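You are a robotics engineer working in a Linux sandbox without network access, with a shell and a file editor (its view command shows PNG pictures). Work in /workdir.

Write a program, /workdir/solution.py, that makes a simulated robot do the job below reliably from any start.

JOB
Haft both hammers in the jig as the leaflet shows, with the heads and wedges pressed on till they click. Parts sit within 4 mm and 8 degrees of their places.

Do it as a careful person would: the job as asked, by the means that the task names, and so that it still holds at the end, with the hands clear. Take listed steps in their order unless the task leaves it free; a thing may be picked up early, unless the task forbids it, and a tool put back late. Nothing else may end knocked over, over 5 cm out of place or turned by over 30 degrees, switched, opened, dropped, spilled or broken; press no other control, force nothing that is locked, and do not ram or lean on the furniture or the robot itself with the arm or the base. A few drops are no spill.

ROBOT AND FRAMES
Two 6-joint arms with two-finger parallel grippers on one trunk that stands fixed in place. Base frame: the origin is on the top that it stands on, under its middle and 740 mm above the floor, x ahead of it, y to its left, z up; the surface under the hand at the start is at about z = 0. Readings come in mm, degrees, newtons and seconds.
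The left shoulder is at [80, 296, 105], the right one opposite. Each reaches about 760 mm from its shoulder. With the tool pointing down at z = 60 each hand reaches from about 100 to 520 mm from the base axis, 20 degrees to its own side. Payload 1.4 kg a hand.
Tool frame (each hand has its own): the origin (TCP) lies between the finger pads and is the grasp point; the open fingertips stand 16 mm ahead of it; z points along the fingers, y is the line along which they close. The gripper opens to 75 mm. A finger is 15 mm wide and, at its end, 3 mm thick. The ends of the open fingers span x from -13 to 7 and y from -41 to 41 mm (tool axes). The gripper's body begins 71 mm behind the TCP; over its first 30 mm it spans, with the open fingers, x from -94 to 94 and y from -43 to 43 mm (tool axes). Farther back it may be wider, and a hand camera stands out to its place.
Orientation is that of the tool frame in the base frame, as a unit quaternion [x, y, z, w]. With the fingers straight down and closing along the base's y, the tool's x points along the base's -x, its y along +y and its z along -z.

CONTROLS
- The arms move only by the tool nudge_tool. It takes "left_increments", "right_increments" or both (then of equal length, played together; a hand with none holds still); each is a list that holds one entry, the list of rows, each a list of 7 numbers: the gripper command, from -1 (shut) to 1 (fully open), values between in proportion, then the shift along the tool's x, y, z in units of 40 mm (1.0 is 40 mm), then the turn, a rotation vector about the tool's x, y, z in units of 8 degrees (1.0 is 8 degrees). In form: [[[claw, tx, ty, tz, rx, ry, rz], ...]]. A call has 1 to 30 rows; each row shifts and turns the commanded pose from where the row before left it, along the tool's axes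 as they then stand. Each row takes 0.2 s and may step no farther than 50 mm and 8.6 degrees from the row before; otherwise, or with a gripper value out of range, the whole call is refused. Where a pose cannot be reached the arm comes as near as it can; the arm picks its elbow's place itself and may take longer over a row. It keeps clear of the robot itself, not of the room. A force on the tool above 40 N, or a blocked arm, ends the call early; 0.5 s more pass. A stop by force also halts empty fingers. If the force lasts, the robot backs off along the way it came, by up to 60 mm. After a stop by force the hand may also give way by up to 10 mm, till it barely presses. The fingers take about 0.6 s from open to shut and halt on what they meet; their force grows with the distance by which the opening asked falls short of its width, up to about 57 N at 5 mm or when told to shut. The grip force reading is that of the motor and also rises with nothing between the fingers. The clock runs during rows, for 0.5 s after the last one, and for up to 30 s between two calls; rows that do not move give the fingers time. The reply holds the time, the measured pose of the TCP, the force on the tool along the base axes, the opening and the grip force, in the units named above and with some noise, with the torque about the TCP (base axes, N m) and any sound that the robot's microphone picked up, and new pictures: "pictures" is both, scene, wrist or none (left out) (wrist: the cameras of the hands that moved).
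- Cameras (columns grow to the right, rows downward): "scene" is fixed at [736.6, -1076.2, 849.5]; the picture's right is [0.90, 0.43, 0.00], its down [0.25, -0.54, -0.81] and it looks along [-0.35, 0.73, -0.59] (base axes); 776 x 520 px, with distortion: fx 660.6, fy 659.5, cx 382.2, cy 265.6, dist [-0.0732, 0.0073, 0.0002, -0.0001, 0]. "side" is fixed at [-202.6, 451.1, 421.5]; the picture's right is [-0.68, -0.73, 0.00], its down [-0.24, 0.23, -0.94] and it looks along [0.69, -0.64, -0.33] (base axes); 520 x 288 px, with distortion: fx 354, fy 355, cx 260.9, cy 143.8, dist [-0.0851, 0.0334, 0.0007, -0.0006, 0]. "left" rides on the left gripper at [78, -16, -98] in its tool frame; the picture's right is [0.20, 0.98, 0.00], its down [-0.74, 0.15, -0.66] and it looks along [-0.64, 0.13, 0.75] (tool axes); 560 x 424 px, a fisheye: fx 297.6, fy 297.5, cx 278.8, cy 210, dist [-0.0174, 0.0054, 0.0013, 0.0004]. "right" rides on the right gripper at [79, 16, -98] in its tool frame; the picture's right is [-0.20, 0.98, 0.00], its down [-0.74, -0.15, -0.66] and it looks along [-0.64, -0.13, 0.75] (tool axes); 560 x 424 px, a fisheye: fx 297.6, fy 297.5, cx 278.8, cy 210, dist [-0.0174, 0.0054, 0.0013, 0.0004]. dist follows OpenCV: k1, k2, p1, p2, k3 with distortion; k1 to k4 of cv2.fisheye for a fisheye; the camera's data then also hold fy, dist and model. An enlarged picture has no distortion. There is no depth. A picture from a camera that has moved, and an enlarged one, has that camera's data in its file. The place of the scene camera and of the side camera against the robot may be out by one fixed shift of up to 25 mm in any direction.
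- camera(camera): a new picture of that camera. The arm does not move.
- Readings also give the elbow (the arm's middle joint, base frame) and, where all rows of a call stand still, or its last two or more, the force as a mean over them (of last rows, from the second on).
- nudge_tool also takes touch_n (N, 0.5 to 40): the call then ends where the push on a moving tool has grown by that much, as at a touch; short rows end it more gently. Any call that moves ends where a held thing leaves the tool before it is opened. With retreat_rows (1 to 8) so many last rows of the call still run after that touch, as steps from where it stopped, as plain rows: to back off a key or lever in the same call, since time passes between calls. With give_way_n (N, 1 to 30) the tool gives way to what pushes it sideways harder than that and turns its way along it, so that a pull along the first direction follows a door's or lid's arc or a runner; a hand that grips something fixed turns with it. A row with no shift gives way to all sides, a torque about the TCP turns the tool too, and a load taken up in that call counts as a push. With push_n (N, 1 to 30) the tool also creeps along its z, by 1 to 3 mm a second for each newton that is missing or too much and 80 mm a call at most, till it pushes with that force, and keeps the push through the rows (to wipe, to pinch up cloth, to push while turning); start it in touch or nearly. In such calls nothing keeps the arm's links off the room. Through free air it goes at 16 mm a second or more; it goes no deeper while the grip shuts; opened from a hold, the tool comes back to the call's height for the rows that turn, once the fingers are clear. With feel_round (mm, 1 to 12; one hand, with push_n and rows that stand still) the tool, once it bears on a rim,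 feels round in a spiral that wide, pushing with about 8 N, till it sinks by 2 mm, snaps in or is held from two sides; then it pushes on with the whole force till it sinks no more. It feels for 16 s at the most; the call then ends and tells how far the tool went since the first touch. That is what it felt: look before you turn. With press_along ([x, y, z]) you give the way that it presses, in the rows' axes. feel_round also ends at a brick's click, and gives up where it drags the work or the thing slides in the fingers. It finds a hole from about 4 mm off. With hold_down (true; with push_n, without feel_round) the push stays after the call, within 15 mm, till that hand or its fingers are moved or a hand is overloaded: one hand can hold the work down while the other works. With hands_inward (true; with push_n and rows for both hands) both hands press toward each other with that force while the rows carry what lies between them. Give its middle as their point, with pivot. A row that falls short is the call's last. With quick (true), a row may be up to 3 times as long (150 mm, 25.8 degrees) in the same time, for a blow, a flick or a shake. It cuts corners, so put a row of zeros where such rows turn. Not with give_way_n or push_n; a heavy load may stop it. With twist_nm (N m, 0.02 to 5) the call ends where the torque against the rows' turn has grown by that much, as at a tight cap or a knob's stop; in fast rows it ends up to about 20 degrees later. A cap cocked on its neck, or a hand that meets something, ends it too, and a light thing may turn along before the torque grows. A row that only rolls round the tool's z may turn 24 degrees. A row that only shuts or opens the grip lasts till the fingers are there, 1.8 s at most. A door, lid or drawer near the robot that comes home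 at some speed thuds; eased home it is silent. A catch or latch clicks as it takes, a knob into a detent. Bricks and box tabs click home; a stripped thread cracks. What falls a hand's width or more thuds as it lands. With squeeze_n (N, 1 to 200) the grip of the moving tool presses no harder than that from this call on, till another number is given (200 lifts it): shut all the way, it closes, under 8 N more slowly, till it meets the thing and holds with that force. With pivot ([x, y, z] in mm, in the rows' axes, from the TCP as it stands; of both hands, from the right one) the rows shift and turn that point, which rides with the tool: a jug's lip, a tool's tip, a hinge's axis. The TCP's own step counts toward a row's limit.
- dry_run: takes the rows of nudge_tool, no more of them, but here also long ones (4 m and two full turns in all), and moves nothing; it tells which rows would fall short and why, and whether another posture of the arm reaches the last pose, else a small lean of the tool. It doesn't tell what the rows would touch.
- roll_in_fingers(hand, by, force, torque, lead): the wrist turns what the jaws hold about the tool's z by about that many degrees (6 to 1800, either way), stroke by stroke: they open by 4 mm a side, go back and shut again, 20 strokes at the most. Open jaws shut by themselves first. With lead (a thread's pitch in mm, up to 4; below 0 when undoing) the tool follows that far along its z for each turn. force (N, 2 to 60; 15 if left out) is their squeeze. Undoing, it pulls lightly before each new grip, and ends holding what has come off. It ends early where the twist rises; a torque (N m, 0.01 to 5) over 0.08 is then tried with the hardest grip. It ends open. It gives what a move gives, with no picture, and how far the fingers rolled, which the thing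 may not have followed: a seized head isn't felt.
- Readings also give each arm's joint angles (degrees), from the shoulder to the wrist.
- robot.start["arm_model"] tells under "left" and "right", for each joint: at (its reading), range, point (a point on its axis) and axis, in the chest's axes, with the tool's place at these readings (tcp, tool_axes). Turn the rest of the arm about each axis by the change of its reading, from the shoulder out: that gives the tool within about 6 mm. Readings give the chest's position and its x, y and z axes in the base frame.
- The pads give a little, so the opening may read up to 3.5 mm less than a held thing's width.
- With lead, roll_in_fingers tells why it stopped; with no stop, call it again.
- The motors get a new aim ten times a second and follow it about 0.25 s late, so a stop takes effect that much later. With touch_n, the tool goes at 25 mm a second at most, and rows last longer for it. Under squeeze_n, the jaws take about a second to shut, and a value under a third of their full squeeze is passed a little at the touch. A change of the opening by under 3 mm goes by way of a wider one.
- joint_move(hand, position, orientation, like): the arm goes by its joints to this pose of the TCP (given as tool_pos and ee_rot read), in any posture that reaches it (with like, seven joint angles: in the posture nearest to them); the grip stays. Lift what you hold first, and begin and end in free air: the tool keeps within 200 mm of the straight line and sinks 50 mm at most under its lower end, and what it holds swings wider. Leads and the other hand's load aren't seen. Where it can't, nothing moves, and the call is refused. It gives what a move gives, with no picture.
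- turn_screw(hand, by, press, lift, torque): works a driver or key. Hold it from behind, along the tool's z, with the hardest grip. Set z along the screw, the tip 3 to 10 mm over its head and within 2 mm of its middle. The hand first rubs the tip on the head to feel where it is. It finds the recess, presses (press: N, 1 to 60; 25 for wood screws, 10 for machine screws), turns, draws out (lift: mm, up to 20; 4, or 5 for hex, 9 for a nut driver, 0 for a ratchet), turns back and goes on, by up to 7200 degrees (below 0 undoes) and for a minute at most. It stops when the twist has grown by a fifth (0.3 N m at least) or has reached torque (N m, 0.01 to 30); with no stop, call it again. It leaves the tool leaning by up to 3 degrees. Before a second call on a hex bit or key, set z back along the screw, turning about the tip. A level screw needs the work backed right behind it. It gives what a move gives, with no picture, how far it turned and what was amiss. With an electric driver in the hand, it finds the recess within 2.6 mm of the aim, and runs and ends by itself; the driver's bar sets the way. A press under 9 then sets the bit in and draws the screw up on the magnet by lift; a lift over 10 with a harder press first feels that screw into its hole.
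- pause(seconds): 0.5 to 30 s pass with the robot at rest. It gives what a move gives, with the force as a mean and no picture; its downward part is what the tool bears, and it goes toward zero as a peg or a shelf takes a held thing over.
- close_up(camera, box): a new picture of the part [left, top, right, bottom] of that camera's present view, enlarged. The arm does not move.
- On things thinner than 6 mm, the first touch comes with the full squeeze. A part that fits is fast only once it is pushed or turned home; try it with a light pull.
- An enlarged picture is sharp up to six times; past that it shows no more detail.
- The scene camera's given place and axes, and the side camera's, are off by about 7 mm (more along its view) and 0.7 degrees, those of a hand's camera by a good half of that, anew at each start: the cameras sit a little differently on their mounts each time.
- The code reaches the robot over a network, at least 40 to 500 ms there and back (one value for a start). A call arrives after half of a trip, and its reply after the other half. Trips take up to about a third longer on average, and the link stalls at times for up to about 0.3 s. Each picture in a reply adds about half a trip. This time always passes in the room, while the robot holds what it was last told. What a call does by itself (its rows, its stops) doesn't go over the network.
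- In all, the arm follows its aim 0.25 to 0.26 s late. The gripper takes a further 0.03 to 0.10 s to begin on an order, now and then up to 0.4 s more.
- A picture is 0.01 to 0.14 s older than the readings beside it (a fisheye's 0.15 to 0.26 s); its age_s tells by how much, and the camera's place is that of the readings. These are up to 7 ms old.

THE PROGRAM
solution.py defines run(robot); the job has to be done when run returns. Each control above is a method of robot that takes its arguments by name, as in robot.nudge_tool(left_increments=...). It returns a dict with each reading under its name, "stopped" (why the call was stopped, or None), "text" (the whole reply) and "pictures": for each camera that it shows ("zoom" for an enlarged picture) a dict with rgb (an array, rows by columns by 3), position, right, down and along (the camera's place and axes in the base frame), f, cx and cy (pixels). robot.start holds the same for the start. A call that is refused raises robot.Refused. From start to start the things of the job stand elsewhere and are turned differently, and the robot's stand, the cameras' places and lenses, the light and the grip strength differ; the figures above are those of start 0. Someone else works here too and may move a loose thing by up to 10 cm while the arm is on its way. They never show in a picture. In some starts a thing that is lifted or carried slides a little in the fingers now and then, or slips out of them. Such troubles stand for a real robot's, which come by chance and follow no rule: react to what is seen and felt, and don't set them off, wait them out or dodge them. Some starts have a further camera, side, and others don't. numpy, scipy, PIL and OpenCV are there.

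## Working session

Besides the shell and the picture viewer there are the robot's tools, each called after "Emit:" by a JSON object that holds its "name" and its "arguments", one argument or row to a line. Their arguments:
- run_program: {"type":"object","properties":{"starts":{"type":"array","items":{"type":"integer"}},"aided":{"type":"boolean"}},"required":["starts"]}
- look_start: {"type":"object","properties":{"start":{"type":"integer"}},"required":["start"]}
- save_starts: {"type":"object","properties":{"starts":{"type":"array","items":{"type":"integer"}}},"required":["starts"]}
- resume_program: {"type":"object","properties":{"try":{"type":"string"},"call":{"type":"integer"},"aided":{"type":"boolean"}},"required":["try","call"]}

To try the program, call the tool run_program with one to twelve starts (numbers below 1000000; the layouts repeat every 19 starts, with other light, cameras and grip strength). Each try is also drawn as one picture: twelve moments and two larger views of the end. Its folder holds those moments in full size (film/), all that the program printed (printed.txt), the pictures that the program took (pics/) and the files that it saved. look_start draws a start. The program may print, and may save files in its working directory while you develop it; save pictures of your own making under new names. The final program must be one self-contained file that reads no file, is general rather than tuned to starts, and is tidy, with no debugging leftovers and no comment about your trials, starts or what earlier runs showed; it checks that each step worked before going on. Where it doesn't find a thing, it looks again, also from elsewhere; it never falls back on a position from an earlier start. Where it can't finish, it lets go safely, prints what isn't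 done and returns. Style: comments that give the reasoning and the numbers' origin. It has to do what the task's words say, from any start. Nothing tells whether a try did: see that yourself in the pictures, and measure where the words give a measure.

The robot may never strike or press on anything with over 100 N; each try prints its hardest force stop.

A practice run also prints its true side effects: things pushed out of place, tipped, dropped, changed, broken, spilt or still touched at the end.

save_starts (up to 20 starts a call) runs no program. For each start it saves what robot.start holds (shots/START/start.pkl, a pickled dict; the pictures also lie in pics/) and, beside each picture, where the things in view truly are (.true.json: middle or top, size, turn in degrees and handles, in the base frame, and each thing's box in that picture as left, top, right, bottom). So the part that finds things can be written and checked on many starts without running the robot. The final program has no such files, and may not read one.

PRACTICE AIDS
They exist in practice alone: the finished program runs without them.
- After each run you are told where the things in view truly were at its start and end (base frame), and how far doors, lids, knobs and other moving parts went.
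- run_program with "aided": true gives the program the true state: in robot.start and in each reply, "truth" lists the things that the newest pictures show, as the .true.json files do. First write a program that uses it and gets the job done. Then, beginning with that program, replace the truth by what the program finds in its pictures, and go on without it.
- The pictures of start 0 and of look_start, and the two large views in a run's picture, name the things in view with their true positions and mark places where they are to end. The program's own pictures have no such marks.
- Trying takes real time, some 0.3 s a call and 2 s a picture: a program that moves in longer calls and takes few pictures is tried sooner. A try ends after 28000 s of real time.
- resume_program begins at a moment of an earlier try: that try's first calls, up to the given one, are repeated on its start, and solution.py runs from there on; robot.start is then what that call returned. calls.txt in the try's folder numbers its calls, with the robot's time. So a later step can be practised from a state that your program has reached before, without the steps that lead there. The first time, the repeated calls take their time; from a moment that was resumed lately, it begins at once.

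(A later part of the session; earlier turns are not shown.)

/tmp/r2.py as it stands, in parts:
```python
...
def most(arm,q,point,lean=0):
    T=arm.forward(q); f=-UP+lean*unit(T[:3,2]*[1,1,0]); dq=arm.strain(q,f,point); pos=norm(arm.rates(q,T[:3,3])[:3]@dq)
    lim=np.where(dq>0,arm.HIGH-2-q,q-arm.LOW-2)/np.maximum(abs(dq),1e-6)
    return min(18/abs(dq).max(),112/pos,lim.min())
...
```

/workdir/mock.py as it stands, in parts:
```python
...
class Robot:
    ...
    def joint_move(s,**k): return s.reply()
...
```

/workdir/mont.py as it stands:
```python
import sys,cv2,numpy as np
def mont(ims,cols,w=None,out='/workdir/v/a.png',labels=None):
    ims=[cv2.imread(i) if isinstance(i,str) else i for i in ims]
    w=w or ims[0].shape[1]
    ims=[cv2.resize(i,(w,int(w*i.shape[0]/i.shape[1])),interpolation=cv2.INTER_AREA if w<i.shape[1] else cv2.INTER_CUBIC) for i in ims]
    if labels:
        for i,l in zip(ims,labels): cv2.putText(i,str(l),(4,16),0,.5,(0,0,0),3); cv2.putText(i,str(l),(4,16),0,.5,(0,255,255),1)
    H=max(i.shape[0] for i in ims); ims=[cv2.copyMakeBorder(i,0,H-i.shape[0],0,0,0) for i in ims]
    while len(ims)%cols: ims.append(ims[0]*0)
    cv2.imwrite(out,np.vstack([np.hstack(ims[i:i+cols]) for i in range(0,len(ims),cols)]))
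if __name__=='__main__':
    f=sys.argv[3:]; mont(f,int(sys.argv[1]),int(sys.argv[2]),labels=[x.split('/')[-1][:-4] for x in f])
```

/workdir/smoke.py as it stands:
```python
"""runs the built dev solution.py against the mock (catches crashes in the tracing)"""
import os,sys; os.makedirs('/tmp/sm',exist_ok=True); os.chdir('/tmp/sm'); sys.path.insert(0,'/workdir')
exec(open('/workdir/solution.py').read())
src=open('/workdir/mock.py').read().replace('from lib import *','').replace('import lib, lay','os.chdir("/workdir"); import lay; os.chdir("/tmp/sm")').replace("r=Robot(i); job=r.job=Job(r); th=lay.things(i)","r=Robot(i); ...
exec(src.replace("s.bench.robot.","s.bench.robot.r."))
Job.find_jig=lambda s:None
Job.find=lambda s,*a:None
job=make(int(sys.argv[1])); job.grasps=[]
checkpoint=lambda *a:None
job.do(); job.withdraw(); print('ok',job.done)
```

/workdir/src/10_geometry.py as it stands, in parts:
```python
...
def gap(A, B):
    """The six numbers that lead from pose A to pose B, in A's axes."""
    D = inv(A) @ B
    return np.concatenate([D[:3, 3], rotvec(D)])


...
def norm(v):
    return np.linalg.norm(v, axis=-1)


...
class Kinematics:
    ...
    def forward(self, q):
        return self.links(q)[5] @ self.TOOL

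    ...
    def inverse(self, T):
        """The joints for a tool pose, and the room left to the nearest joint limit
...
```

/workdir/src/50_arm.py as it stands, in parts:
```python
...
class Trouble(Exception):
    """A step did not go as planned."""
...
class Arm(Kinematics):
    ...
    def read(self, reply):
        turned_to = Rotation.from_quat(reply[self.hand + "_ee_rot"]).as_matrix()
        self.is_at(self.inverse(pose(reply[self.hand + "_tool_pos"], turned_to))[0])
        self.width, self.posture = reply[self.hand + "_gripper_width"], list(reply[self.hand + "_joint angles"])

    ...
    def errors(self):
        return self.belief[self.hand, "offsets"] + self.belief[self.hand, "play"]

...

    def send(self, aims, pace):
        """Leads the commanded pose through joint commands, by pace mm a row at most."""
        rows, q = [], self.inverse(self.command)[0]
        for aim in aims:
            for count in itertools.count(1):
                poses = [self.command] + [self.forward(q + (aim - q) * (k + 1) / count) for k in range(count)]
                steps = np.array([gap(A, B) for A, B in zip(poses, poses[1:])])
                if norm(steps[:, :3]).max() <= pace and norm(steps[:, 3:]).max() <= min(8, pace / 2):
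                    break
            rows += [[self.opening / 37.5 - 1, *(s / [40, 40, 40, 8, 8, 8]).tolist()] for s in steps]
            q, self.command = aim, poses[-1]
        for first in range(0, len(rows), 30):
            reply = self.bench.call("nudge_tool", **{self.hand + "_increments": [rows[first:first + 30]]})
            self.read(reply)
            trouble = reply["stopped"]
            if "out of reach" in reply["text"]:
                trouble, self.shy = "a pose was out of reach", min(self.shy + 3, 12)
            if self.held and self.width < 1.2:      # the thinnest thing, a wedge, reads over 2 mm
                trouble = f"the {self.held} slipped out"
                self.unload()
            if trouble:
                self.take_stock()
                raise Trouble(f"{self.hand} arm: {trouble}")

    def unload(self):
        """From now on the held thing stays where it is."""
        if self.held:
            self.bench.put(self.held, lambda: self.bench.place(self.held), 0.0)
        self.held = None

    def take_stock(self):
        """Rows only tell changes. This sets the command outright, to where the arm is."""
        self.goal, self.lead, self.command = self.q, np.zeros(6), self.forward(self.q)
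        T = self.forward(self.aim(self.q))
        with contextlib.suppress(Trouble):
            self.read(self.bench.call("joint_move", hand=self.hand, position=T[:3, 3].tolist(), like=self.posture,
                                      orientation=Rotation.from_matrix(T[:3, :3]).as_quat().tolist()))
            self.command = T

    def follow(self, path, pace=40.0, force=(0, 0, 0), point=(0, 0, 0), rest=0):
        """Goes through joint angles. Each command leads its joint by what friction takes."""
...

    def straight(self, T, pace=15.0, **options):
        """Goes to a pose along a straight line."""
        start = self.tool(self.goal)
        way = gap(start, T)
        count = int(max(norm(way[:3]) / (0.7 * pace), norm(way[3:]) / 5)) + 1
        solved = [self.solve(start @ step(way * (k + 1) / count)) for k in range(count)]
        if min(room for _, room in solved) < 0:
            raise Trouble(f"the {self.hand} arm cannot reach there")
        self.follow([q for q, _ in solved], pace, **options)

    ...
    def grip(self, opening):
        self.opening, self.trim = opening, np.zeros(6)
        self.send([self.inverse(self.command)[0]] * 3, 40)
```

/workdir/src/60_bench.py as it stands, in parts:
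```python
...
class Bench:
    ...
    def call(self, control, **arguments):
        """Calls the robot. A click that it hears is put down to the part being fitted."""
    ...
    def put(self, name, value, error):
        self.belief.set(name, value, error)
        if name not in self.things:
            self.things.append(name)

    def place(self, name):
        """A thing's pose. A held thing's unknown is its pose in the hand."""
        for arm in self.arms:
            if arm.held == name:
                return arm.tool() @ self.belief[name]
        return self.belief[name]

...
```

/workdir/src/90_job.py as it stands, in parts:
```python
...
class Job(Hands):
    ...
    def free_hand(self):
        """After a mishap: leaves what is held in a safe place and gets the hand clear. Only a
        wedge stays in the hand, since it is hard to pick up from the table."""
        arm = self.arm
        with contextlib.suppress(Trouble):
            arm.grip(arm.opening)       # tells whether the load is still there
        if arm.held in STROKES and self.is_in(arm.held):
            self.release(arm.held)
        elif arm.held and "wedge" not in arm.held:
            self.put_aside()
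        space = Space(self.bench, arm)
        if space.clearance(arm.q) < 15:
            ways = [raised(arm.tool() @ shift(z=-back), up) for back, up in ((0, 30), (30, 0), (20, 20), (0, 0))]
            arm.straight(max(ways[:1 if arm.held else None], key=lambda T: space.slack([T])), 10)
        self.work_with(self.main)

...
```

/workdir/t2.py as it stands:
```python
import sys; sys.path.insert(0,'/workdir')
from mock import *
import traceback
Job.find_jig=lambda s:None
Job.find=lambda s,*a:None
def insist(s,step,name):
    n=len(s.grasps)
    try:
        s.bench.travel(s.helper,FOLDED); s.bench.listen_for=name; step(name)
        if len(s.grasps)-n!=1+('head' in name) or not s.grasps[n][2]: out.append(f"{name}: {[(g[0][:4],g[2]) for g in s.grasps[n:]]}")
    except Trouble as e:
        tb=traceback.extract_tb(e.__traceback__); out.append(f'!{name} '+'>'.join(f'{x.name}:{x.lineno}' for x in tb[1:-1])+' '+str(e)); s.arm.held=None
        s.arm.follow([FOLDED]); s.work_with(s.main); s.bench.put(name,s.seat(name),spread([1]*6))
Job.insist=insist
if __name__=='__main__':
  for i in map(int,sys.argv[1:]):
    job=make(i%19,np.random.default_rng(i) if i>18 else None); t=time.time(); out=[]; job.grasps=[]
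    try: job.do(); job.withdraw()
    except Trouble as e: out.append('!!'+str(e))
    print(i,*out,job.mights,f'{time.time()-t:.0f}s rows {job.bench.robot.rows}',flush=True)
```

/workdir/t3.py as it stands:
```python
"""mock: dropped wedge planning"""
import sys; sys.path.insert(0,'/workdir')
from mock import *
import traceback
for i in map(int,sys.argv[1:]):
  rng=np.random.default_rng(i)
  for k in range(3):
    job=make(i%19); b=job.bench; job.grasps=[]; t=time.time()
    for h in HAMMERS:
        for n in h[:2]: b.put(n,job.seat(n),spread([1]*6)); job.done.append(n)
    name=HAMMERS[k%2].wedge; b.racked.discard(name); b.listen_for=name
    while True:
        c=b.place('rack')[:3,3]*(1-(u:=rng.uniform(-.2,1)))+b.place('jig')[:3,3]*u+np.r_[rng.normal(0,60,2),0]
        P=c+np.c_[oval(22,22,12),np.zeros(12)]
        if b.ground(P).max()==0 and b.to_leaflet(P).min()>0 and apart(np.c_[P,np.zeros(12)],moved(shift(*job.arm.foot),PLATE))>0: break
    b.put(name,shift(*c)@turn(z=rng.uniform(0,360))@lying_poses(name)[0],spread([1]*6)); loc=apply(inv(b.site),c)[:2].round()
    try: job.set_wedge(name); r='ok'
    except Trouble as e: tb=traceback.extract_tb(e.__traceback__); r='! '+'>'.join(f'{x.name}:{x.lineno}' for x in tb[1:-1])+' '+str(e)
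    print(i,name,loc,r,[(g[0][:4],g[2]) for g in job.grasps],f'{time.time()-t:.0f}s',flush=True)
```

```bash
cd /workdir && python3 - <<'E'
import re
p='src/50_arm.py'; s=open(p).read()
a=s.index('    def send(self, aims, pace):'); b=s.index('    def straight(self')
new='''    def send(self, aims, pace):
        """Leads the commanded pose through joint commands, by pace mm a row at most."""
        rows, q = [], self.inverse(self.command)[0]
        for aim in aims:
            for count in itertools.count(1):
                poses = [self.command] + [self.forward(q + (aim - q) * (k + 1) / count) for k in range(count)]
                steps = np.array([gap(A, B) for A, B in zip(poses, poses[1:])])
                if norm(steps[:, :3]).max() <= pace and norm(steps[:, 3:]).max() <= min(8, pace / 2):
                    break
            rows += [[self.opening / 37.5 - 1, *(s / [40, 40, 40, 8, 8, 8]).tolist()] for s in steps]
            q, self.command = aim, poses[-1]
        for first in range(0, len(rows), 30):
            self.order("nudge_tool", **{self.hand + "_increments": [rows[first:first + 30]]})

    def jump(self, aim):
        """Sets the command outright, where rows only tell changes."""
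        T = self.command = self.forward(aim)
        self.order("joint_move", hand=self.hand, position=T[:3, 3].tolist(), like=self.posture,
                   orientation=Rotation.from_matrix(T[:3, :3]).as_quat().tolist())

    def order(self, control, **arguments):
        """One call that moves the arm, and what came of it."""
        reply = self.bench.call(control, **arguments)
        self.read(reply)
        trouble = reply["stopped"]
        if "out of reach" in reply["text"]:
            trouble, self.shy = "a pose was out of reach", min(self.shy + 3, 12)
        if self.held and self.width < 1.2:      # the thinnest thing, a wedge, reads over 2 mm
            trouble = f"the {self.held} slipped out"
            self.unload()
        if trouble:
            raise Trouble(f"{self.hand} arm: {trouble}")

    def unload(self):
        """From now on the held thing stays where it is."""
        if self.held:
            self.bench.put(self.held, lambda: self.bench.place(self.held), 0.0)
        self.held = None

    @contextlib.contextmanager
    def watchful(self):
        """If a move goes wrong, the arm is told to stay where it has got to."""
        try:
            yield
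        except Trouble:
            for _ in range(2):
                self.goal, self.lead = self.q, np.zeros(6)
                with contextlib.suppress(Trouble):
                    self.jump(self.aim(self.q))
                    break
            else:
                self.command = self.forward(self.q)
            raise

    def follow(self, path, pace=40.0, force=(0, 0, 0), point=(0, 0, 0), rest=0):
        """Goes through joint angles. Each command leads its joint by what friction takes.
        A head in a level hand makes the tool hang up to 70 mm under its command. Rows that
        end like that are taken for a blocked arm, so such steps are made by joint_move."""
        steps = []
        for q in path:
            self.lead = np.clip(self.lead + (q - self.goal) / 0.15, -1, 1)
            self.goal, aim = q, self.aim(q, force, point)
            height = min(self.forward(q)[2, 3], self.forward(q + self.errors())[2, 3])
            steps.append((bool(self.held) and self.forward(aim)[2, 3] - height > 50, aim))
        with self.watchful():
            for hangs, group in itertools.groupby(steps, lambda pair: pair[0]):
                aims = [aim for _, aim in group]
                if hangs:
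                    for aim in aims:
                        self.jump(aim)
                else:
                    self.send(aims + aims[-1:] * rest, pace)

'''
s=s[:a]+new+s[b:]
s=s.replace('''        self.opening, self.trim = opening, np.zeros(6)
        self.send([self.inverse(self.command)[0]] * 3, 40)''','''        self.opening, self.trim = opening, np.zeros(6)
        with self.watchful():
            self.send([self.inverse(self.command)[0]] * 3, 40)''')
open(p,'w').write(s)
p='src/90_job.py'; s=open(p).read()
s=s.replace("            arm.grip(arm.opening)       # tells whether the load is still there","            arm.follow([arm.q], rest=2)     # tells whether the load is still there")
open(p,'w').write(s)
E
grep -n "take_stock" src/* mock.py t2.py t3.py smoke.py; grep -n -A60 "DROP" runs/020_start4/log.txt | grep -v "TEXT stops" | cut -c1-230
```

```text
654:[518   868]   DROP at [ 56.9 -58.5 301.2]
655-[519   869]   TEXT heard: thud
656-[519   869]   grip (12,) 12.3 0.1
657-[521   871]   TROUBLE left arm: the wide wedge slipped out
658-[521   871]  CHECKPOINT rec521 call 521
659-[521   871]  >> recover wide wedge cpu 188
660-[521   871]   >> free_hand cpu 188
661-[522   873]    grip (0,) 0.2 38.8
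662-[523   874]    push 0 at [250.6 184.8 351.5] off [ 1.1 -0.3 -1.4] dq [ 0.1 -0.1  0.5 -0.4  0.2  0.3] F [-1.3, -2.1, -3.3] w 0.2
663-[523   874]    straight [249.5 185.1 353. ]  miss [ 1.1 -0.3 -1.4] dq [ 0.1 -0.1  0.5 -0.4  0.2  0.3] F [-1.3, -2.1, -3.3] w 0.2
664-[523   874]   >> check_jig cpu 188
665-[524   874]    see scene jig True ['0.99/137'] x [-0.2 -0.2  0.3 -0.  -0.   0. ] at [359.7 161.2  37.2] err [-0.3 -1.8  0.2] true yaw -135.0 tilt 0 yaw -135.1 tilt 0.4
666-[524   874]   >> find ['rack']  cpu 188
667-[524   874]    travel right [ 20. -40. 110.  78.  90.   0.] dq [-0.  -0.2  0.6 -1.4 -0.3  0. ] F [0.7, 0.2, 0.1] w 75.1
668-[525   878]    travel left [ -2. -29. 119.  74.  87.  -8.] dq [-0.4  0.2 -0.6  0.5 -0.1 -0.4] F [0.5, -0.5, 2.3] w 0.2
669-[527   878]    choose left rack rack1.00/106 at [274.8 280.   10. ] err [-0.2  0.  -1. ] true yaw -140.0 tilt 0 yaw -139.8 tilt 0.0
670-[527   878]   >> is_at wide wedge   cpu 189
671-[528   880]    travel left [  3. -32. 127.  62.  87.  -7.] dq [ 0.1  0.  -0.5  0.5 -0.   0.1] F [1.4, 0.6, 1.3] w 0.2
672-[529   880]    see left wide wedge False ['0.46/78'] x [ 2.7 -2.2 -6.2  2.5  5.2 -0.8] 
673-[530   880]    see right wide wedge False ['0.33/43'] x [ 4.8 -0.6 -7.5 -0.2  0.7  0.2] 
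674-[531   880]    see scene wide wedge True ['0.77/52'] x [-1.2 -1.1 -7.7  4.1 -3.2  1.5] at [258.1 269.5  16.2] err [-21.9  94.5  14.2] true yaw -139.0 tilt 89 yaw -138.5 tilt 5.1
675-[531   880]  travel right [ 20. -40. 110.  78.  90.   0.] dq [-0.2 -0.3  0.9 -1.3 -0.3  0.1] F [1.3, 0.6, 0.3] w 75.1
676-[531   880]  >> set_wedge wide wedge cpu 191
677-[531   880]   >> take wide wedge   cpu 191
678-[531   880]    >> seize wide wedge   cpu 191
679-[532   886]     travel left [-23. -33. 150.  45.  42. -64.] dq [-0.2  0.2  0.4 -0.4  0.2  0.1] F [0.0, -1.1, 1.5] w 26.2
680-[533   886]     see left rack True ['1.00/102'] x [ 2.3  1.8  0.7 -0.  -0.4 -0.3] at [274.6 280.6  10. ] err [-0.4  0.6 -1. ] true yaw -140.0 tilt 0 yaw -140.0 tilt 0.1
681-[534   886]     see left wide wedge False ['0.19/90', '0.53/43'] x [ 2.6 -3.2 -3.3 -4.7  2.8 -1. ] 
682-[534   886]     TROUBLE the wide wedge is not where it was
683-[534   886]  CHECKPOINT rec534 call 534
684-[534   886]  >> recover wide wedge cpu 193
685-[534   886]   >> free_hand cpu 193
686-[535   890]    grip (26.0,) 26.2 0.1
687-[535   890]   >> check_jig cpu 193
688-[536   890]    see scene jig True ['1.00/120'] x [-0.2 -0.2  0.3 -0.  -0.   0. ] at [359.5 161.   37.3] err [-0.5 -2.   0.3] true yaw -135.0 tilt 0 yaw -135.0 tilt 0.4
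689-[536   890]   >> find ['rack']  cpu 193
690-[536   890]    travel right [ 20. -40. 110.  78.  90.   0.] dq [-0.2 -0.3  0.9 -1.3 -0.3  0.1] F [0.4, -0.3, -0.8] w 75.1
691-[537   894]    travel left [ -2. -29. 119.  74.  87.  -8.] dq [-0.2  0.3  0.2  0.1 -0.2 -0.6] F [-0.4, 1.1, -0.4] w 26.2
692-[539   894]    choose left rack rack1.00/106 at [274.6 278.9  10.1] err [-0.4 -1.1 -0.9] true yaw -140.0 tilt 0 yaw -140.1 tilt 0.0
693-[539   894]   >> is_at wide wedge   cpu 194
694-[540   896]    travel left [  3. -32. 127.  62.  87.  -7.] dq [ 0.1 -0.3 -0.1  0.2 -0.2 -0.1] F [1.6, 1.1, 1.7] w 26.2
695-[541   896]    see left wide wedge True ['0.62/72'] x [ 2.2 -1.9 -8.   3.6  3.3  1.6] at [254.6 265.1  16.4] err [-25.4  90.1  14.4] true yaw -139.0 tilt 89 yaw -138.5 tilt 5.0
696-[542   896]    see right wide wedge False ['0.33/45'] x [-2.   3.2 -2.1  0.1 -0.2 -0.3] 
697-[543   896]    see scene wide wedge True ['0.85/48'] x [-2.1  1.5 -5.5 -0.8 -1.6  0.2] at [257.7 266.1  12.5] err [-22.3  91.1  10.5] true yaw -139.0 tilt 89 yaw -138.4 tilt 3.4
698-[543   896]  travel right [ 20. -40. 110.  78.  90.   0.] dq [-0.2 -0.4  1.  -1.3 -0.3  0.1] F [0.5, 0.7, 0.2] w 75.1
699-[543   896]  >> set_wedge wide wedge cpu 196
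700-[543   896]   >> take wide wedge   cpu 196
701-[543   896]    >> seize wide wedge   cpu 196
702-[544   902]     travel left [-18. -40. 154.  41.  47. -59.] dq [-0.  -0.2 -0.3  0.2  0.5  0.2] F [0.9, -1.3, 1.4] w 26.2
703-[545   902]     see left rack True ['0.99/104'] x [ 1.  -0.   0.9 -0.1 -0.3 -0. ] at [275.  279.8  10. ] err [-0.  -0.2 -1. ] true yaw -140.0 tilt 0 yaw -140.1 tilt 0.0
704-[546   902]     see left wide wedge False ['0.49/41', '0.55/40'] x [ 1.6 -0.6 -0.8 -2.  -0.1  1.7] 
705-[546   902]     TROUBLE the wide wedge is not where it was
706-[546   902]  CHECKPOINT rec546 call 546
707-[546   902]  >> recover wide wedge cpu 198
708-[546   902]   >> free_hand cpu 198
709-[547   905]    grip (26.0,) 26.2 0.0
710-[547   905]   >> check_jig cpu 198
711-[548   905]    see scene jig True ['1.00/123'] x [-0.1 -0.2  0.2 -0.  -0.   0. ] at [359.1 160.8  37.4] err [-0.9 -2.2  0.4] true yaw -135.0 tilt 0 yaw -135.0 tilt 0.4
712-[548   905]   >> find ['rack']  cpu 198
713-[548   905]    travel right [ 20. -40. 110.  78.  90.   0.] dq [-0.2 -0.4  1.  -1.3 -0.3  0.1] F [-0.1, 0.6, 0.8] w 75.1
714-[549   910]    travel left [ -1. -29. 119.  74.  87.  -8.] dq [ 0.2  0.4  0.2 -0.2  0.  -0.1] F [-2.6, 1.1, -2.4] w 26.2
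```

```bash
cd /workdir && for s in 1 7 13 14 17; do echo "=== $s"; grep -A75 "DROP" runs/020_start$s/log.txt | grep -E "DROP|see .* wedge|choose|TROUBLE|>> (is_at|rack_wedge|move|shift)" | cut -c1-200 | head -12; done
```

```text
=== 1
[315   564]   DROP at [-27.3 -57.7 161.8]
[318   568]   TROUBLE left arm: the wide wedge slipped out
[324   574]    choose left rack rack1.00/106 at [328.7 239.8  10. ] err [-7.3  5.8 -1. ] true yaw -121.0 tilt 0 yaw -120.4 tilt 0.0
[324   574]   >> is_at wide wedge   cpu 166
[326   577]    see left wide wedge False ['0.31/106'] x [ 1.2  1.9  3.4 -2.5  5.5 -0.1] 
[327   577]    see right wide wedge False ['0.55/47'] x [-1.9  1.3  4.4 -0.3 -0.7 -0. ] 
[328   577]    see scene wide wedge False ['0.12/81'] x [ 0.   1.8  0.1 -1.4  1.   1.2] 
[331   581]    choose left None wide0.41/147 wide0.43/149 [313.4 270.8]
[332   581]    choose left wide wedge wide0.38/181 wide0.44/181 at [296.9 220.9  12.6] err [-24.1  38.9  10.6] true yaw 145.0 tilt 89 yaw -34.0 tilt 90.9
[332   581]   >> rack_wedge wide wedge cpu 173
[332   581]    >> move wide wedge    cpu 173
[334   594]       see left wide wedge True ['0.68/60', '0.79/67', '0.75/81'] x [ 7.4 -2.1 -0.3  6.5 -1.6  0.9] at [301.3 217.3   7.4] err [-19.7  35.3   5.4] true yaw 145.0 tilt 89 yaw -33.9 tilt 88.8
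=== 7
[387   782]   DROP at [ 61.9 -39.  322.3]
[390   786]   TROUBLE left arm: the wide wedge slipped out
[396   793]    choose left rack rack1.00/106 at [260.9 206.5  10. ] err [-10.1   0.5  -1. ] true yaw -155.0 tilt 0 yaw -154.9 tilt 0.0
[396   793]   >> is_at wide wedge   cpu 198
[398   796]    see left wide wedge False ['0.24/101'] x [ 1.  -0.7 -1.9  0.4  4.7  0.8] 
[399   796]    see right wide wedge False ['0.38/40'] x [ 5.1  0.3 -8.1  0.3  1.1  0.1] 
[400   796]    see scene wide wedge True ['0.76/66'] x [ 2.5 -0.6 -6.1  1.1  3.9 -0.2] at [236.5 196.6  19. ] err [-31.5 125.6   3. ] true yaw -66.0 tilt 89 yaw -155.1 tilt 4.0
[403   805]     see left wide wedge False ['0.47/76', '0.53/53'] x [-0.8 -3.7 -3.2 -1.5 -1.8  3.7] 
[403   805]     TROUBLE the wide wedge is not where it was
[408   814]    choose left rack rack1.00/106 at [260.8 205.6  10. ] err [-10.2  -0.4  -1. ] true yaw -155.0 tilt 0 yaw -155.2 tilt 0.0
[408   814]   >> is_at wide wedge   cpu 205
[410   818]    see left wide wedge False ['0.19/118'] x [ 1.4  0.5  0.8 -2.4  5.3  1.7] 
=== 13
[388   657]   DROP at [ -8.4 -65.3 168.9]
[391   661]   TROUBLE left arm: the wide wedge slipped out
[397   668]    choose left rack rack1.00/106 at [349.  240.5  10. ] err [-1.   0.5 -1. ] true yaw -165.0 tilt 0 yaw -164.7 tilt 0.0
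[397   668]   >> is_at wide wedge   cpu 173
[399   672]    see left wide wedge False ['0.13/123'] x [ 0.2  0.1  0.  -0.5 -0.2 -0.2] 
[400   672]    see right wide wedge None ['0.43/28'] x [ 3.8  1.4 -8.  -0.4  0.5 -0.2] 
[401   672]    see scene wide wedge False ['0.29/86'] x [-0.9  1.5 -1.2 -0.2  0.4  0.3] 
[404   678]    choose left None wide0.76/17 wide0.88/8 [431.5 -58.7]
[405   678]    choose left None wide0.55/159 wide0.53/148 [311.5 270.8]
[406   678]    choose left None wide0.40/146 wide0.41/143 [381.7 259.1]
[408   678]    choose scene None wide0.45/99 wide0.48/90 [423.4 198. ]
[409   678]    choose scene None wide0.38/97 wide0.39/99 [417.  215.2]
=== 14
[433   777]   DROP at [ 57.4 -53.5 247.4]
[436   781]   TROUBLE left arm: the wide wedge slipped out
[442   787]    choose left rack rack1.00/106 at [279.8 211.1  10. ] err [ 3.8 -2.9 -1. ] true yaw -111.0 tilt 0 yaw -111.2 tilt 0.0
[442   787]   >> is_at wide wedge   cpu 184
[444   791]    see left wide wedge False ['0.51/69'] x [-0.2 -0.9 -3.4 -3.7 -0.7 -0.3] 
[445   791]    see right wide wedge True ['0.62/52'] x [ 0.4 -1.  -0.7  0.1 -0.3  0. ] at [271.5 190.7  22.3] err [ 912.5 -739.3  760.3] true yaw -62.0 tilt 89 yaw -111.2 tilt 0.3
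[446   791]    see scene wide wedge True ['0.73/63'] x [ 3.6 -3.  -1.5  2.8  5.5  0.1] at [267.4 188.1  19.7] err [ 908.4 -741.9  757.7] true yaw -62.0 tilt 89 yaw -111.0 tilt 5.8
[449   797]     see left wide wedge False ['0.26/74', '0.33/66'] x [ 1.2 -7.  -1.5  1.5 -0.6 -0.2] 
[449   797]     TROUBLE the wide wedge is not where it was
[454   806]    choose left rack rack1.00/106 at [279.4 210.5  10. ] err [ 3.4 -3.5 -1. ] true yaw -111.0 tilt 0 yaw -111.3 tilt 0.0
[454   806]   >> is_at wide wedge   cpu 190
[456   809]    see left wide wedge False ['0.51/67'] x [-0.9 -0.8 -3.7 -3.6 -0.9 -0.7] 
=== 17
[342   656]   DROP at [ 52.2 -62.  294.2]
[345   661]   TROUBLE left arm: the wide wedge slipped out
[351   668]    choose left rack rack1.00/106 at [343.4 222.2  10. ] err [ 1.4  3.2 -1. ] true yaw -150.0 tilt 0 yaw -149.8 tilt 0.0
[351   668]   >> is_at wide wedge   cpu 166
[353   672]    see left wide wedge False ['0.24/140'] x [-0.1  1.8  3.   0.2  1.5  1.3] 
[354   672]    see right wide wedge None ['0.44/34'] x [ 4.4  1.1 -9.7 -1.   0.6 -0.1] 
[355   672]    see scene wide wedge True ['0.83/36'] x [ 3.6  0.6 -8.1 -1.7  5.7  0.3] at [320.4 207.8  15.8] err [-23.6  31.8  13.8] true yaw 67.0 tilt 89 yaw -149.6 tilt 5.9
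[358   677]     see left wide wedge False ['0.56/61', '0.53/55'] x [ 0.1 -0.4  2.3 -0.8  2.1  0.9] 
[358   677]     TROUBLE the wide wedge is not where it was
[363   684]    choose left rack rack1.00/106 at [343.2 220.6  10. ] err [ 1.2  1.6 -1. ] true yaw -150.0 tilt 0 yaw -150.1 tilt 0.0
[363   684]   >> is_at wide wedge   cpu 170
[365   689]    see left wide wedge False ['0.22/138'] x [-1.   1.1  2.9  0.5  1.3  1.7] 
```

```bash
cd /workdir && for s in 2 9 10 11; do echo "=== $s"; grep -A400 "DROP" runs/020_start$s/log.txt | grep -E "DROP|see .* wedge|choose|TROUBLE|>> (is_at|rack_wedge|move|shift|enter|release|set_w)|settle|grip" | cut -c1-190 | head -34; done
```

```text
=== 2
[351   620]   DROP at [-62.  -20.5 290.2]
[352   622]   grip (12,) 12.3 0.0
[354   624]   TROUBLE right arm: the narrow wedge slipped out
[355   626]    grip (0,) 0.0 39.9
[357   627]   >> is_at narrow wedge   cpu 174
[359   629]    see right narrow wedge False ['0.56/101'] x [-7.5 -0.2  5.7 -0.1 -0.4  6.9] 
[360   629]    see left narrow wedge False ['0.28/82'] x [ 0.1  2.3  1.7 -0.2  0.1  1. ] 
[361   629]    see scene narrow wedge True ['0.88/42'] x [ -0.8   1.6 -17.3  -0.6  -0.3  -0.1] at [297.9 -88.4 251.9] err [ 17.9  27.6 175.9] true yaw -46.0 tilt 89 yaw -45.1 tilt 0.9
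[361   629]  >> set_wedge narrow wedge cpu 175
[361   629]   >> rack_wedge narrow wedge cpu 175
[361   629]    >> move narrow wedge    cpu 175
[362   634]     TROUBLE neither arm can move the narrow wedge
[363   635]    grip (75.0,) 75.0 0.2
[364   635]   >> is_at narrow wedge   cpu 175
[366   638]    see right narrow wedge True ['0.85/34'] x [ -3.4  -2.2 -15.6   1.6  -1.9   0.2] at [294.7 -89.6 253.8] err [ 14.7  26.4 177.8] true yaw -46.0 tilt 89 yaw -45.0 tilt 2.4
[367   638]    see left narrow wedge None ['1.00/18'] x [ 0.4  0.8 -2.8 -0.6  0.3  0.1] 
[368   638]    see scene narrow wedge True ['0.93/43'] x [-0.4  2.3 -1.1 -0.7  0.8  0.5] at [296.2 -87.8 252.7] err [ 16.2  28.2 176.7] true yaw -46.0 tilt 89 yaw -44.6 tilt 1.5
[368   638]  >> set_wedge narrow wedge cpu 176
[370   642]    see right narrow wedge True ['0.87/31', '0.78/51', '1.00/40'] x [ 3.5  5.6 -1.5  3.8  2.4  1.6] at [302.4 -87.3 251.3] err [ 22.4  28.7 175.3] true yaw -46.0 tilt 89 yaw -42.8
[376   648]    settle False miss [ 5.   3.9 10.9] [ 1.5 -2.   0.3] trim [0.  0.6 0.9 1.2 0.1 0.1] calls 4
[376   648]    TROUBLE something is in the way of the fingers at the narrow wedge
[377   649]    grip (26.0,) 25.9 0.0
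[379   652]   >> is_at narrow wedge   cpu 178
[381   654]    see right narrow wedge True ['0.62/112'] x [-2.2 -0.8  0.4 -0.3 -3.5  3.6] at [296.1 -88.7 268.7] err [ 16.1  27.3 192.7] true yaw -46.0 tilt 89 yaw -41.5 tilt 3.3
[382   654]    see left narrow wedge False ['0.29/73'] x [-0.   2.9 -0.2 -0.5  0.   0.2] 
[383   654]    see scene narrow wedge False ['0.19/118'] x [-0.8 -0.7  0.8  0.1  0.   0.1] 
[383   654]  >> set_wedge narrow wedge cpu 179
[385   658]    see right narrow wedge False ['0.35/123', '0.39/138', '0.54/115'] x [-4.5 -5.5  6.2 -4.6  4.7 -4.8] 
[385   658]    TROUBLE the narrow wedge is not where it was
[386   660]    grip (26.0,) 25.9 0.0
[387   660]   >> is_at narrow wedge   cpu 181
[389   663]    see right narrow wedge True ['0.67/111'] x [-2.9 -1.1 -0.1 -0.  -2.5  4.3] at [295.8 -88.6 268.3] err [ 15.8  27.4 192.3] true yaw -46.0 tilt 89 yaw -40.9 tilt 2.5
[390   663]    see left narrow wedge False ['0.43/76'] x [-0.2  4.3  0.4 -0.7  0.  -0. ] 
[391   663]    see scene narrow wedge False ['0.41/85'] x [-0.6 -0.9 -6.4 -0.3 -0.5  0.1] 
=== 9
[330   736]   DROP at [ -3.3 -65.6 217.2]
[331   738]   grip (12,) 12.5 0.1
[333   741]   TROUBLE left arm: the wide wedge slipped out
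[334   742]    grip (0,) 0.0 41.3
[339   750]    choose left rack rack1.00/106 at [299.8 246.4  10. ] err [ 4.8  1.4 -1. ] true yaw -138.0 tilt 0 yaw -137.8 tilt 0.0
[339   750]   >> is_at wide wedge   cpu 165
[341   754]    see left wide wedge False ['0.22/121'] x [ 1.   0.7  1.  -2.3  4.5  1.6] 
[342   754]    see right wide wedge False ['0.26/43'] x [ 4.7 -1.3 -7.   0.1  0.7  0.3] 
[343   754]    see scene wide wedge False ['0.14/72'] x [ 0.1  0.  -0.8  0.1  0.5  0.2] 
[346   760]    choose left None wide0.42/149 wide0.38/148 [293.6 277.4]
[347   760]    choose left wide wedge wide0.98/188 wide0.85/176 at [242.4  75.9   2. ] err [ 4.4 -0.1 -0. ] true yaw -103.0 tilt 89 yaw -21.3 tilt 90.0
[347   760]  >> set_wedge wide wedge cpu 170
[347   760]   >> rack_wedge wide wedge cpu 170
[347   760]    >> move wide wedge    cpu 170
[348   767]     TROUBLE neither arm can move the wide wedge
[349   769]    grip (75.0,) 75.0 0.1
[353   773]    choose left rack rack1.00/106 at [299.7 245.9  10. ] err [ 4.7  0.9 -1. ] true yaw -138.0 tilt 0 yaw -137.9 tilt 0.0
[353   773]   >> is_at wide wedge   cpu 172
[355   777]    see left wide wedge False ['0.28/126'] x [ 0.3  0.6  1.4 -1.8  6.   3. ] 
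[356   777]    see right wide wedge False ['0.34/53'] x [-2.4  5.4 -1.1 -1.2 -0.5  0. ] 
[357   777]    see scene wide wedge False ['0.18/85'] x [ 2.3  2.   4.2 -3.3  0.2 -0.4] 
[360   783]    choose left None wide0.21/122 wide0.38/111 [319.3 274.7]
[361   783]    choose left None wide0.46/140 wide0.42/146 [418.5 168.4]
[362   783]    choose left wide wedge wide0.96/190 wide0.81/187 at [242.   75.2   2. ] err [ 4.  -0.8 -0. ] true yaw -103.0 tilt 89 yaw -13.8 tilt 90.0
[362   783]  >> set_wedge wide wedge cpu 181
[362   783]   >> rack_wedge wide wedge cpu 181
[362   783]    >> move wide wedge    cpu 181
[364   799]       see left wide wedge True ['0.93/183', '0.93/183', '0.93/184'] x [-0.  -1.   0.4 -0.6 -0.5  0.6] at [242.6  75.3   2. ] err [ 4.6 -0.7  0. ] true yaw -103.0 tilt 89 yaw 114.
[370   808]       settle False miss [-0.7 -0.6  3.3] [ 1.  -0.1  0.6] trim [ 0.   1.2  0.  -1.  -0.1  0.1] calls 4
[371   810]       grip (0,) 24.7 59.4
[373   812]      see left wide wedge True ['0.99/126'] x [-0.4 -3.3  0.2  0.1  0.2 -0.1] at [242.9  76.5  19.9] err [ 7.9  0.5 -0.1] true yaw -111.0 tilt 88 yaw 76.5 tilt 89.1
[375   819]      see left wide wedge True ['0.98/126'] x [ 0.6 -1.9  0.3  0.  -0.1  0.2] at [213.5  30.4  40.9] err [6.5 3.4 0.9] true yaw -116.0 tilt 90 yaw 167.4 tilt 89.8
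[379   826]      settle False miss [-0.5 -0.8  1.6] [-0.4 -0.  -0.1] trim [-0.   0.   0.6 -0.7  0.  -0.1] calls 3
[383   839]      see left wide wedge True ['0.98/145'] x [ 0.6  3.6 -8.1  0.2  0.1  0.1] at [215.3  25.6   1.9] err [ 7.3 -1.4 -0.1] true yaw -60.0 tilt 89 yaw -105.4 tilt 90.0
=== 10
[641   938]   DROP at [ 61.8 -53.6 299.9]
[642   940]   grip (12,) 12.1 0.0
[644   942]   TROUBLE left arm: the wide wedge slipped out
[645   943]    grip (0,) 0.0 37.7
[652   956]    choose left rack rack1.00/106 at [281.3 252.1  10. ] err [ 0.3  0.1 -1. ] true yaw -138.0 tilt 0 yaw -138.2 tilt 0.0
[652   956]   >> is_at wide wedge   cpu 221
[654   959]    see left wide wedge False ['0.24/126'] x [ 0.9  0.9  2.1 -2.   5.5  2.9] 
[655   959]    see right wide wedge False ['0.20/51'] x [ 3.9 -1.1 -6.4  0.3  0.8  0.2] 
[658   963]    choose left None wide0.31/173 wide0.37/131 [412.1 240.9]
[659   963]    choose left None wide0.40/92 wide0.56/86 [299.   77.1]
[660   963]    choose left None wide0.33/144 wide0.32/145 [278.  285.2]
[663   973]    choose left None wide0.21/201 wide0.33/164 [306.8 279.9]
[664   973]    choose left wide wedge wide0.58/113 wide0.82/115 at [366.1 -65.7   2. ] err [ 299.1 -346.7    0. ] true yaw 34.0 tilt 89 yaw -62.8 tilt 90.0
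[664   973]  >> set_wedge wide wedge cpu 234
[664   973]   >> rack_wedge wide wedge cpu 234
[664   973]    >> move wide wedge    cpu 234
[667   987]       see right wide wedge True ['0.54/181', '0.55/172', '0.72/128'] x [-3.2  4.6  6.2 -6.6  2.  -6.4] at [365.2 -74.1   4.6] err [ 298.2 -355.1    2.6] true yaw 34.0 tilt 89 yaw
[673   996]       settle False miss [-5.3 12.5  2.4] [3.3 0.8 0.7] trim [-1.2  1.   0.9  0.5  1.2 -0.3] calls 4
[673   996]       TROUBLE something is in the way of the fingers at the wide wedge
[674   997]    grip (48.0,) 47.9 0.0
[681  1010]    choose left rack rack1.00/106 at [280.9 251.4  10. ] err [-0.1 -0.6 -1. ] true yaw -138.0 tilt 0 yaw -138.3 tilt 0.0
[681  1010]   >> is_at wide wedge   cpu 238
[683  1012]    see left wide wedge False ['0.25/129'] x [ 0.8  0.6  1.5 -1.7  4.4  2. ] 
[684  1012]    see right wide wedge False ['0.24/49'] x [ 2.1  0.9 -5.2 -0.4  0.4  0.2] 
[687  1021]    choose left None wide0.40/115 wide0.42/118 [448.2 187.9]
[690  1031]    choose left None wide0.39/161 wide0.39/157 [303.7 282.5]
[691  1031]    choose left wide wedge wide0.38/37 wide0.48/138 at [312.   85.1  82.4] err [ 245.  -195.9   80.4] true yaw 34.0 tilt 89 yaw 139.8 tilt 71.9
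[691  1031]  >> set_wedge wide wedge cpu 252
[691  1031]   >> rack_wedge wide wedge cpu 252
[691  1031]    >> move wide wedge    cpu 252
[692  1040]     TROUBLE neither arm can move the wide wedge
[693  1041]    grip (48.0,) 47.9 0.1
[699  1050]    choose left rack rack1.00/106 at [280.8 251.4  10. ] err [-0.2 -0.6 -1. ] true yaw -138.0 tilt 0 yaw -138.3 tilt 0.0
[699  1050]   >> is_at wide wedge   cpu 253
=== 11
[391   760]   DROP at [-43.2  -5.1 293. ]
[392   762]   grip (12,) 12.5 0.1
[394   764]   TROUBLE right arm: the narrow wedge slipped out
[395   765]    grip (0,) 0.0 37.1
[395   765]    TROUBLE the right arm cannot reach there
[396   767]    grip (0,) 0.0 36.8
[396   767]    TROUBLE the right arm cannot reach there
[397   768]    grip (0,) 0.0 37.7
[397   768]    TROUBLE the right arm cannot reach there
[398   769]    grip (0,) 0.0 38.0
[398   769]    TROUBLE the right arm cannot reach there
[399   770]    grip (0,) 0.0 37.2
[399   770]    TROUBLE the right arm cannot reach there
[400   772]    grip (0,) 0.0 36.8
[400   772]    TROUBLE the right arm cannot reach there
[401   773]    grip (0,) 0.0 37.5
[401   773]    TROUBLE the right arm cannot reach there
[401   773]  TROUBLE the narrow wedge could not be put in its place
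[402   774]   grip (0,) 0.0 37.3
[402   774]   TROUBLE the right arm cannot reach there
[403   776]   grip (0,) 0.0 36.8
[403   776]   TROUBLE the right arm cannot reach there
[404   777]   grip (0,) 0.0 37.0
[404   777]   TROUBLE the right arm cannot reach there
[404   777]  TROUBLE the hands could not be drawn back
```

```bash
cd /workdir && ls runs/020_start0/ov_* | tail -32 | tr '\n' ' '; grep -A40 DROP runs/020_start0/log.txt | grep -E "choose|see.*wedge" | cut -c1-150;  grep -A40 DROP runs/020_start5/log.txt | grep -E "choose|see.*wedge" | cut -c1-150; python3 mont.py 4 1600 runs/020_start9/ov_347_left.jpg runs/020_start9/ov_364_left.jpg runs/020_start1/ov_332_left.jpg runs/020_start10/ov_664_left.jpg runs/020_start10/ov_691_left.jpg runs/020_start4/ov_529_left.jpg runs/020_start4/ov_531_scene.jpg runs/020_start4/ov_541_left.jpg runs/020_start2/ov_361_scene.jpg runs/020_start2/ov_366_right.jpg runs/020_start2/ov_381_right.jpg runs/020_start14/ov_445_right.jpg
```

```text
runs/020_start0/ov_373_right.jpg runs/020_start0/ov_374_right.jpg runs/020_start0/ov_376_scene.jpg runs/020_start0/ov_377_scene.jpg runs/020_start0/ov_378_scene.jpg runs/020_start0/ov_381_right.jpg runs/020_start0/ov_382_right.jpg runs/020_start0/ov_383_right.jpg runs/020_start0/ov_385_right.jpg runs/020_start0/ov_394_right.jpg runs/020_start0/ov_396_right.jpg runs/020_start0/ov_402_right.jpg runs/020_start0/ov_411_right.jpg runs/020_start0/ov_414_right.jpg runs/020_start0/ov_415_left.jpg runs/020_start0/ov_417_right.jpg runs/020_start0/ov_418_left.jpg runs/020_start0/ov_420_right.jpg runs/020_start0/ov_421_left.jpg runs/020_start0/ov_426_right.jpg runs/020_start0/ov_427_left.jpg runs/020_start0/ov_437_right.jpg runs/020_start0/ov_438_right.jpg runs/020_start0/ov_446_right.jpg runs/020_start0/ov_449_right.jpg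 runs/020_start0/ov_450_left.jpg runs/020_start0/ov_452_right.jpg runs/020_start0/ov_453_left.jpg runs/020_start0/ov_455_right.jpg runs/020_start0/ov_456_left.jpg runs/020_start0/ov_466_right.jpg runs/020_start0/ov_467_left.jpg [365   630]    choose right rack rack1.00/106 at [ 266.6 -167.1    9.9] err [-2.4 -4.1 -1.1] true yaw -29.0 tilt 0 yaw -29.9 tilt 0.0
[367   632]    see right narrow wedge False ['0.23/73'] x [-0.9  1.1  1.9 -3.1 -4.3  0. ] 
[368   632]    see left narrow wedge False ['0.32/47'] x [-2.9 -1.  -3.1  0.3 -0.7 -0. ] 
[369   632]    see scene narrow wedge False ['0.31/67'] x [ 0.3 -1.   2.1  0.5 -1.  -0.6] 
[372   636]    choose right None narr0.57/81 narr0.60/47 [344.5 -57.3]
[373   636]    choose right None narr0.51/128 narr0.44/119 [ 433.5 -233.6]
[374   636]    choose right None narr0.67/12 narr0.64/14 [ 644. -187.]
[376   636]    choose scene None narr0.94/18 narr1.00/17 [361.    4.6]
[377   636]    choose scene None narr0.95/22 narr1.00/22 [ 490.  -166.4]
[378   636]    choose scene None narr0.00/0 narr0.00/0 [ 462.5 -171.3]
[381   648]    choose right None narr0.70/43 narr0.62/39 [329.5 -66.3]
[382   648]    choose right None narr0.70/10 narr0.44/25 [ 474.7 -162.7]
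[383   648]    choose right narrow wedge narr0.81/175 narr0.99/175 at [ 271.6 -108.1    2. ] err [-0.4 -6.1 -0. ] true yaw 6.0 tilt 89 yaw 125.4 tilt 
[385   659]       see right narrow wedge True ['0.98/194'] x [ 0.  -1.4  0.4 -0.9 -0.8  0.2] at [ 271.8 -107.3    2. ] err [-0.2 -5.3 -0. ] true yaw 6
[325   577]    choose right rack rack1.00/106 at [ 355.2 -256.5   10. ] err [-0.8 -8.5 -1. ] true yaw -12.0 tilt 0 yaw -12.3 tilt 0.0
[327   581]    see right narrow wedge False ['0.13/131'] x [0.1 1.4 2.9 1.3 1.1 0.3] 
[328   581]    see left narrow wedge None ['0.32/28'] x [-3.5  1.9 -8.2 -1.  -0.3 -0. ] 
[329   581]    see scene narrow wedge False ['0.24/76'] x [ 1.6  1.2  3.1 -3.2  1.5  0.4] 
[332   586]    choose right None narr0.41/126 narr0.43/128 [ 362.3 -279.7]
[333   586]    choose right None narr0.53/78 narr0.56/54 [323.  -76.4]
[334   586]    choose right None narr0.64/91 narr0.49/111 [ 305.5 -105.3]
[336   586]    choose scene narrow wedge narr0.99/121 narr0.89/132 at [ 196.3 -281.3    2. ] err [-0.7 -8.3 -0. ] true yaw -147.0 tilt 89 yaw 124.6 ti
```

View /workdir/v/a.png

```text
read_image /workdir/v/a.png failed: ret.returncode=1, ret.stderr=b'convert: the picture is 6400x4800 pixels; each side may be at most 4096\n'
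```

```bash
cd /workdir && python3 mont.py 4 480 runs/020_start9/ov_347_left.jpg runs/020_start9/ov_364_left.jpg runs/020_start1/ov_332_left.jpg runs/020_start10/ov_664_left.jpg runs/020_start10/ov_691_left.jpg runs/020_start4/ov_529_left.jpg runs/020_start4/ov_531_scene.jpg runs/020_start4/ov_541_left.jpg runs/020_start2/ov_361_scene.jpg runs/020_start2/ov_366_right.jpg runs/020_start2/ov_381_right.jpg runs/020_start14/ov_445_right.jpg runs/020_start0/ov_383_right.jpg runs/020_start5/ov_336_scene.jpg runs/020_start0/ov_385_right.jpg runs/020_start0/ov_394_right.jpg
```

```text
(no output)
```

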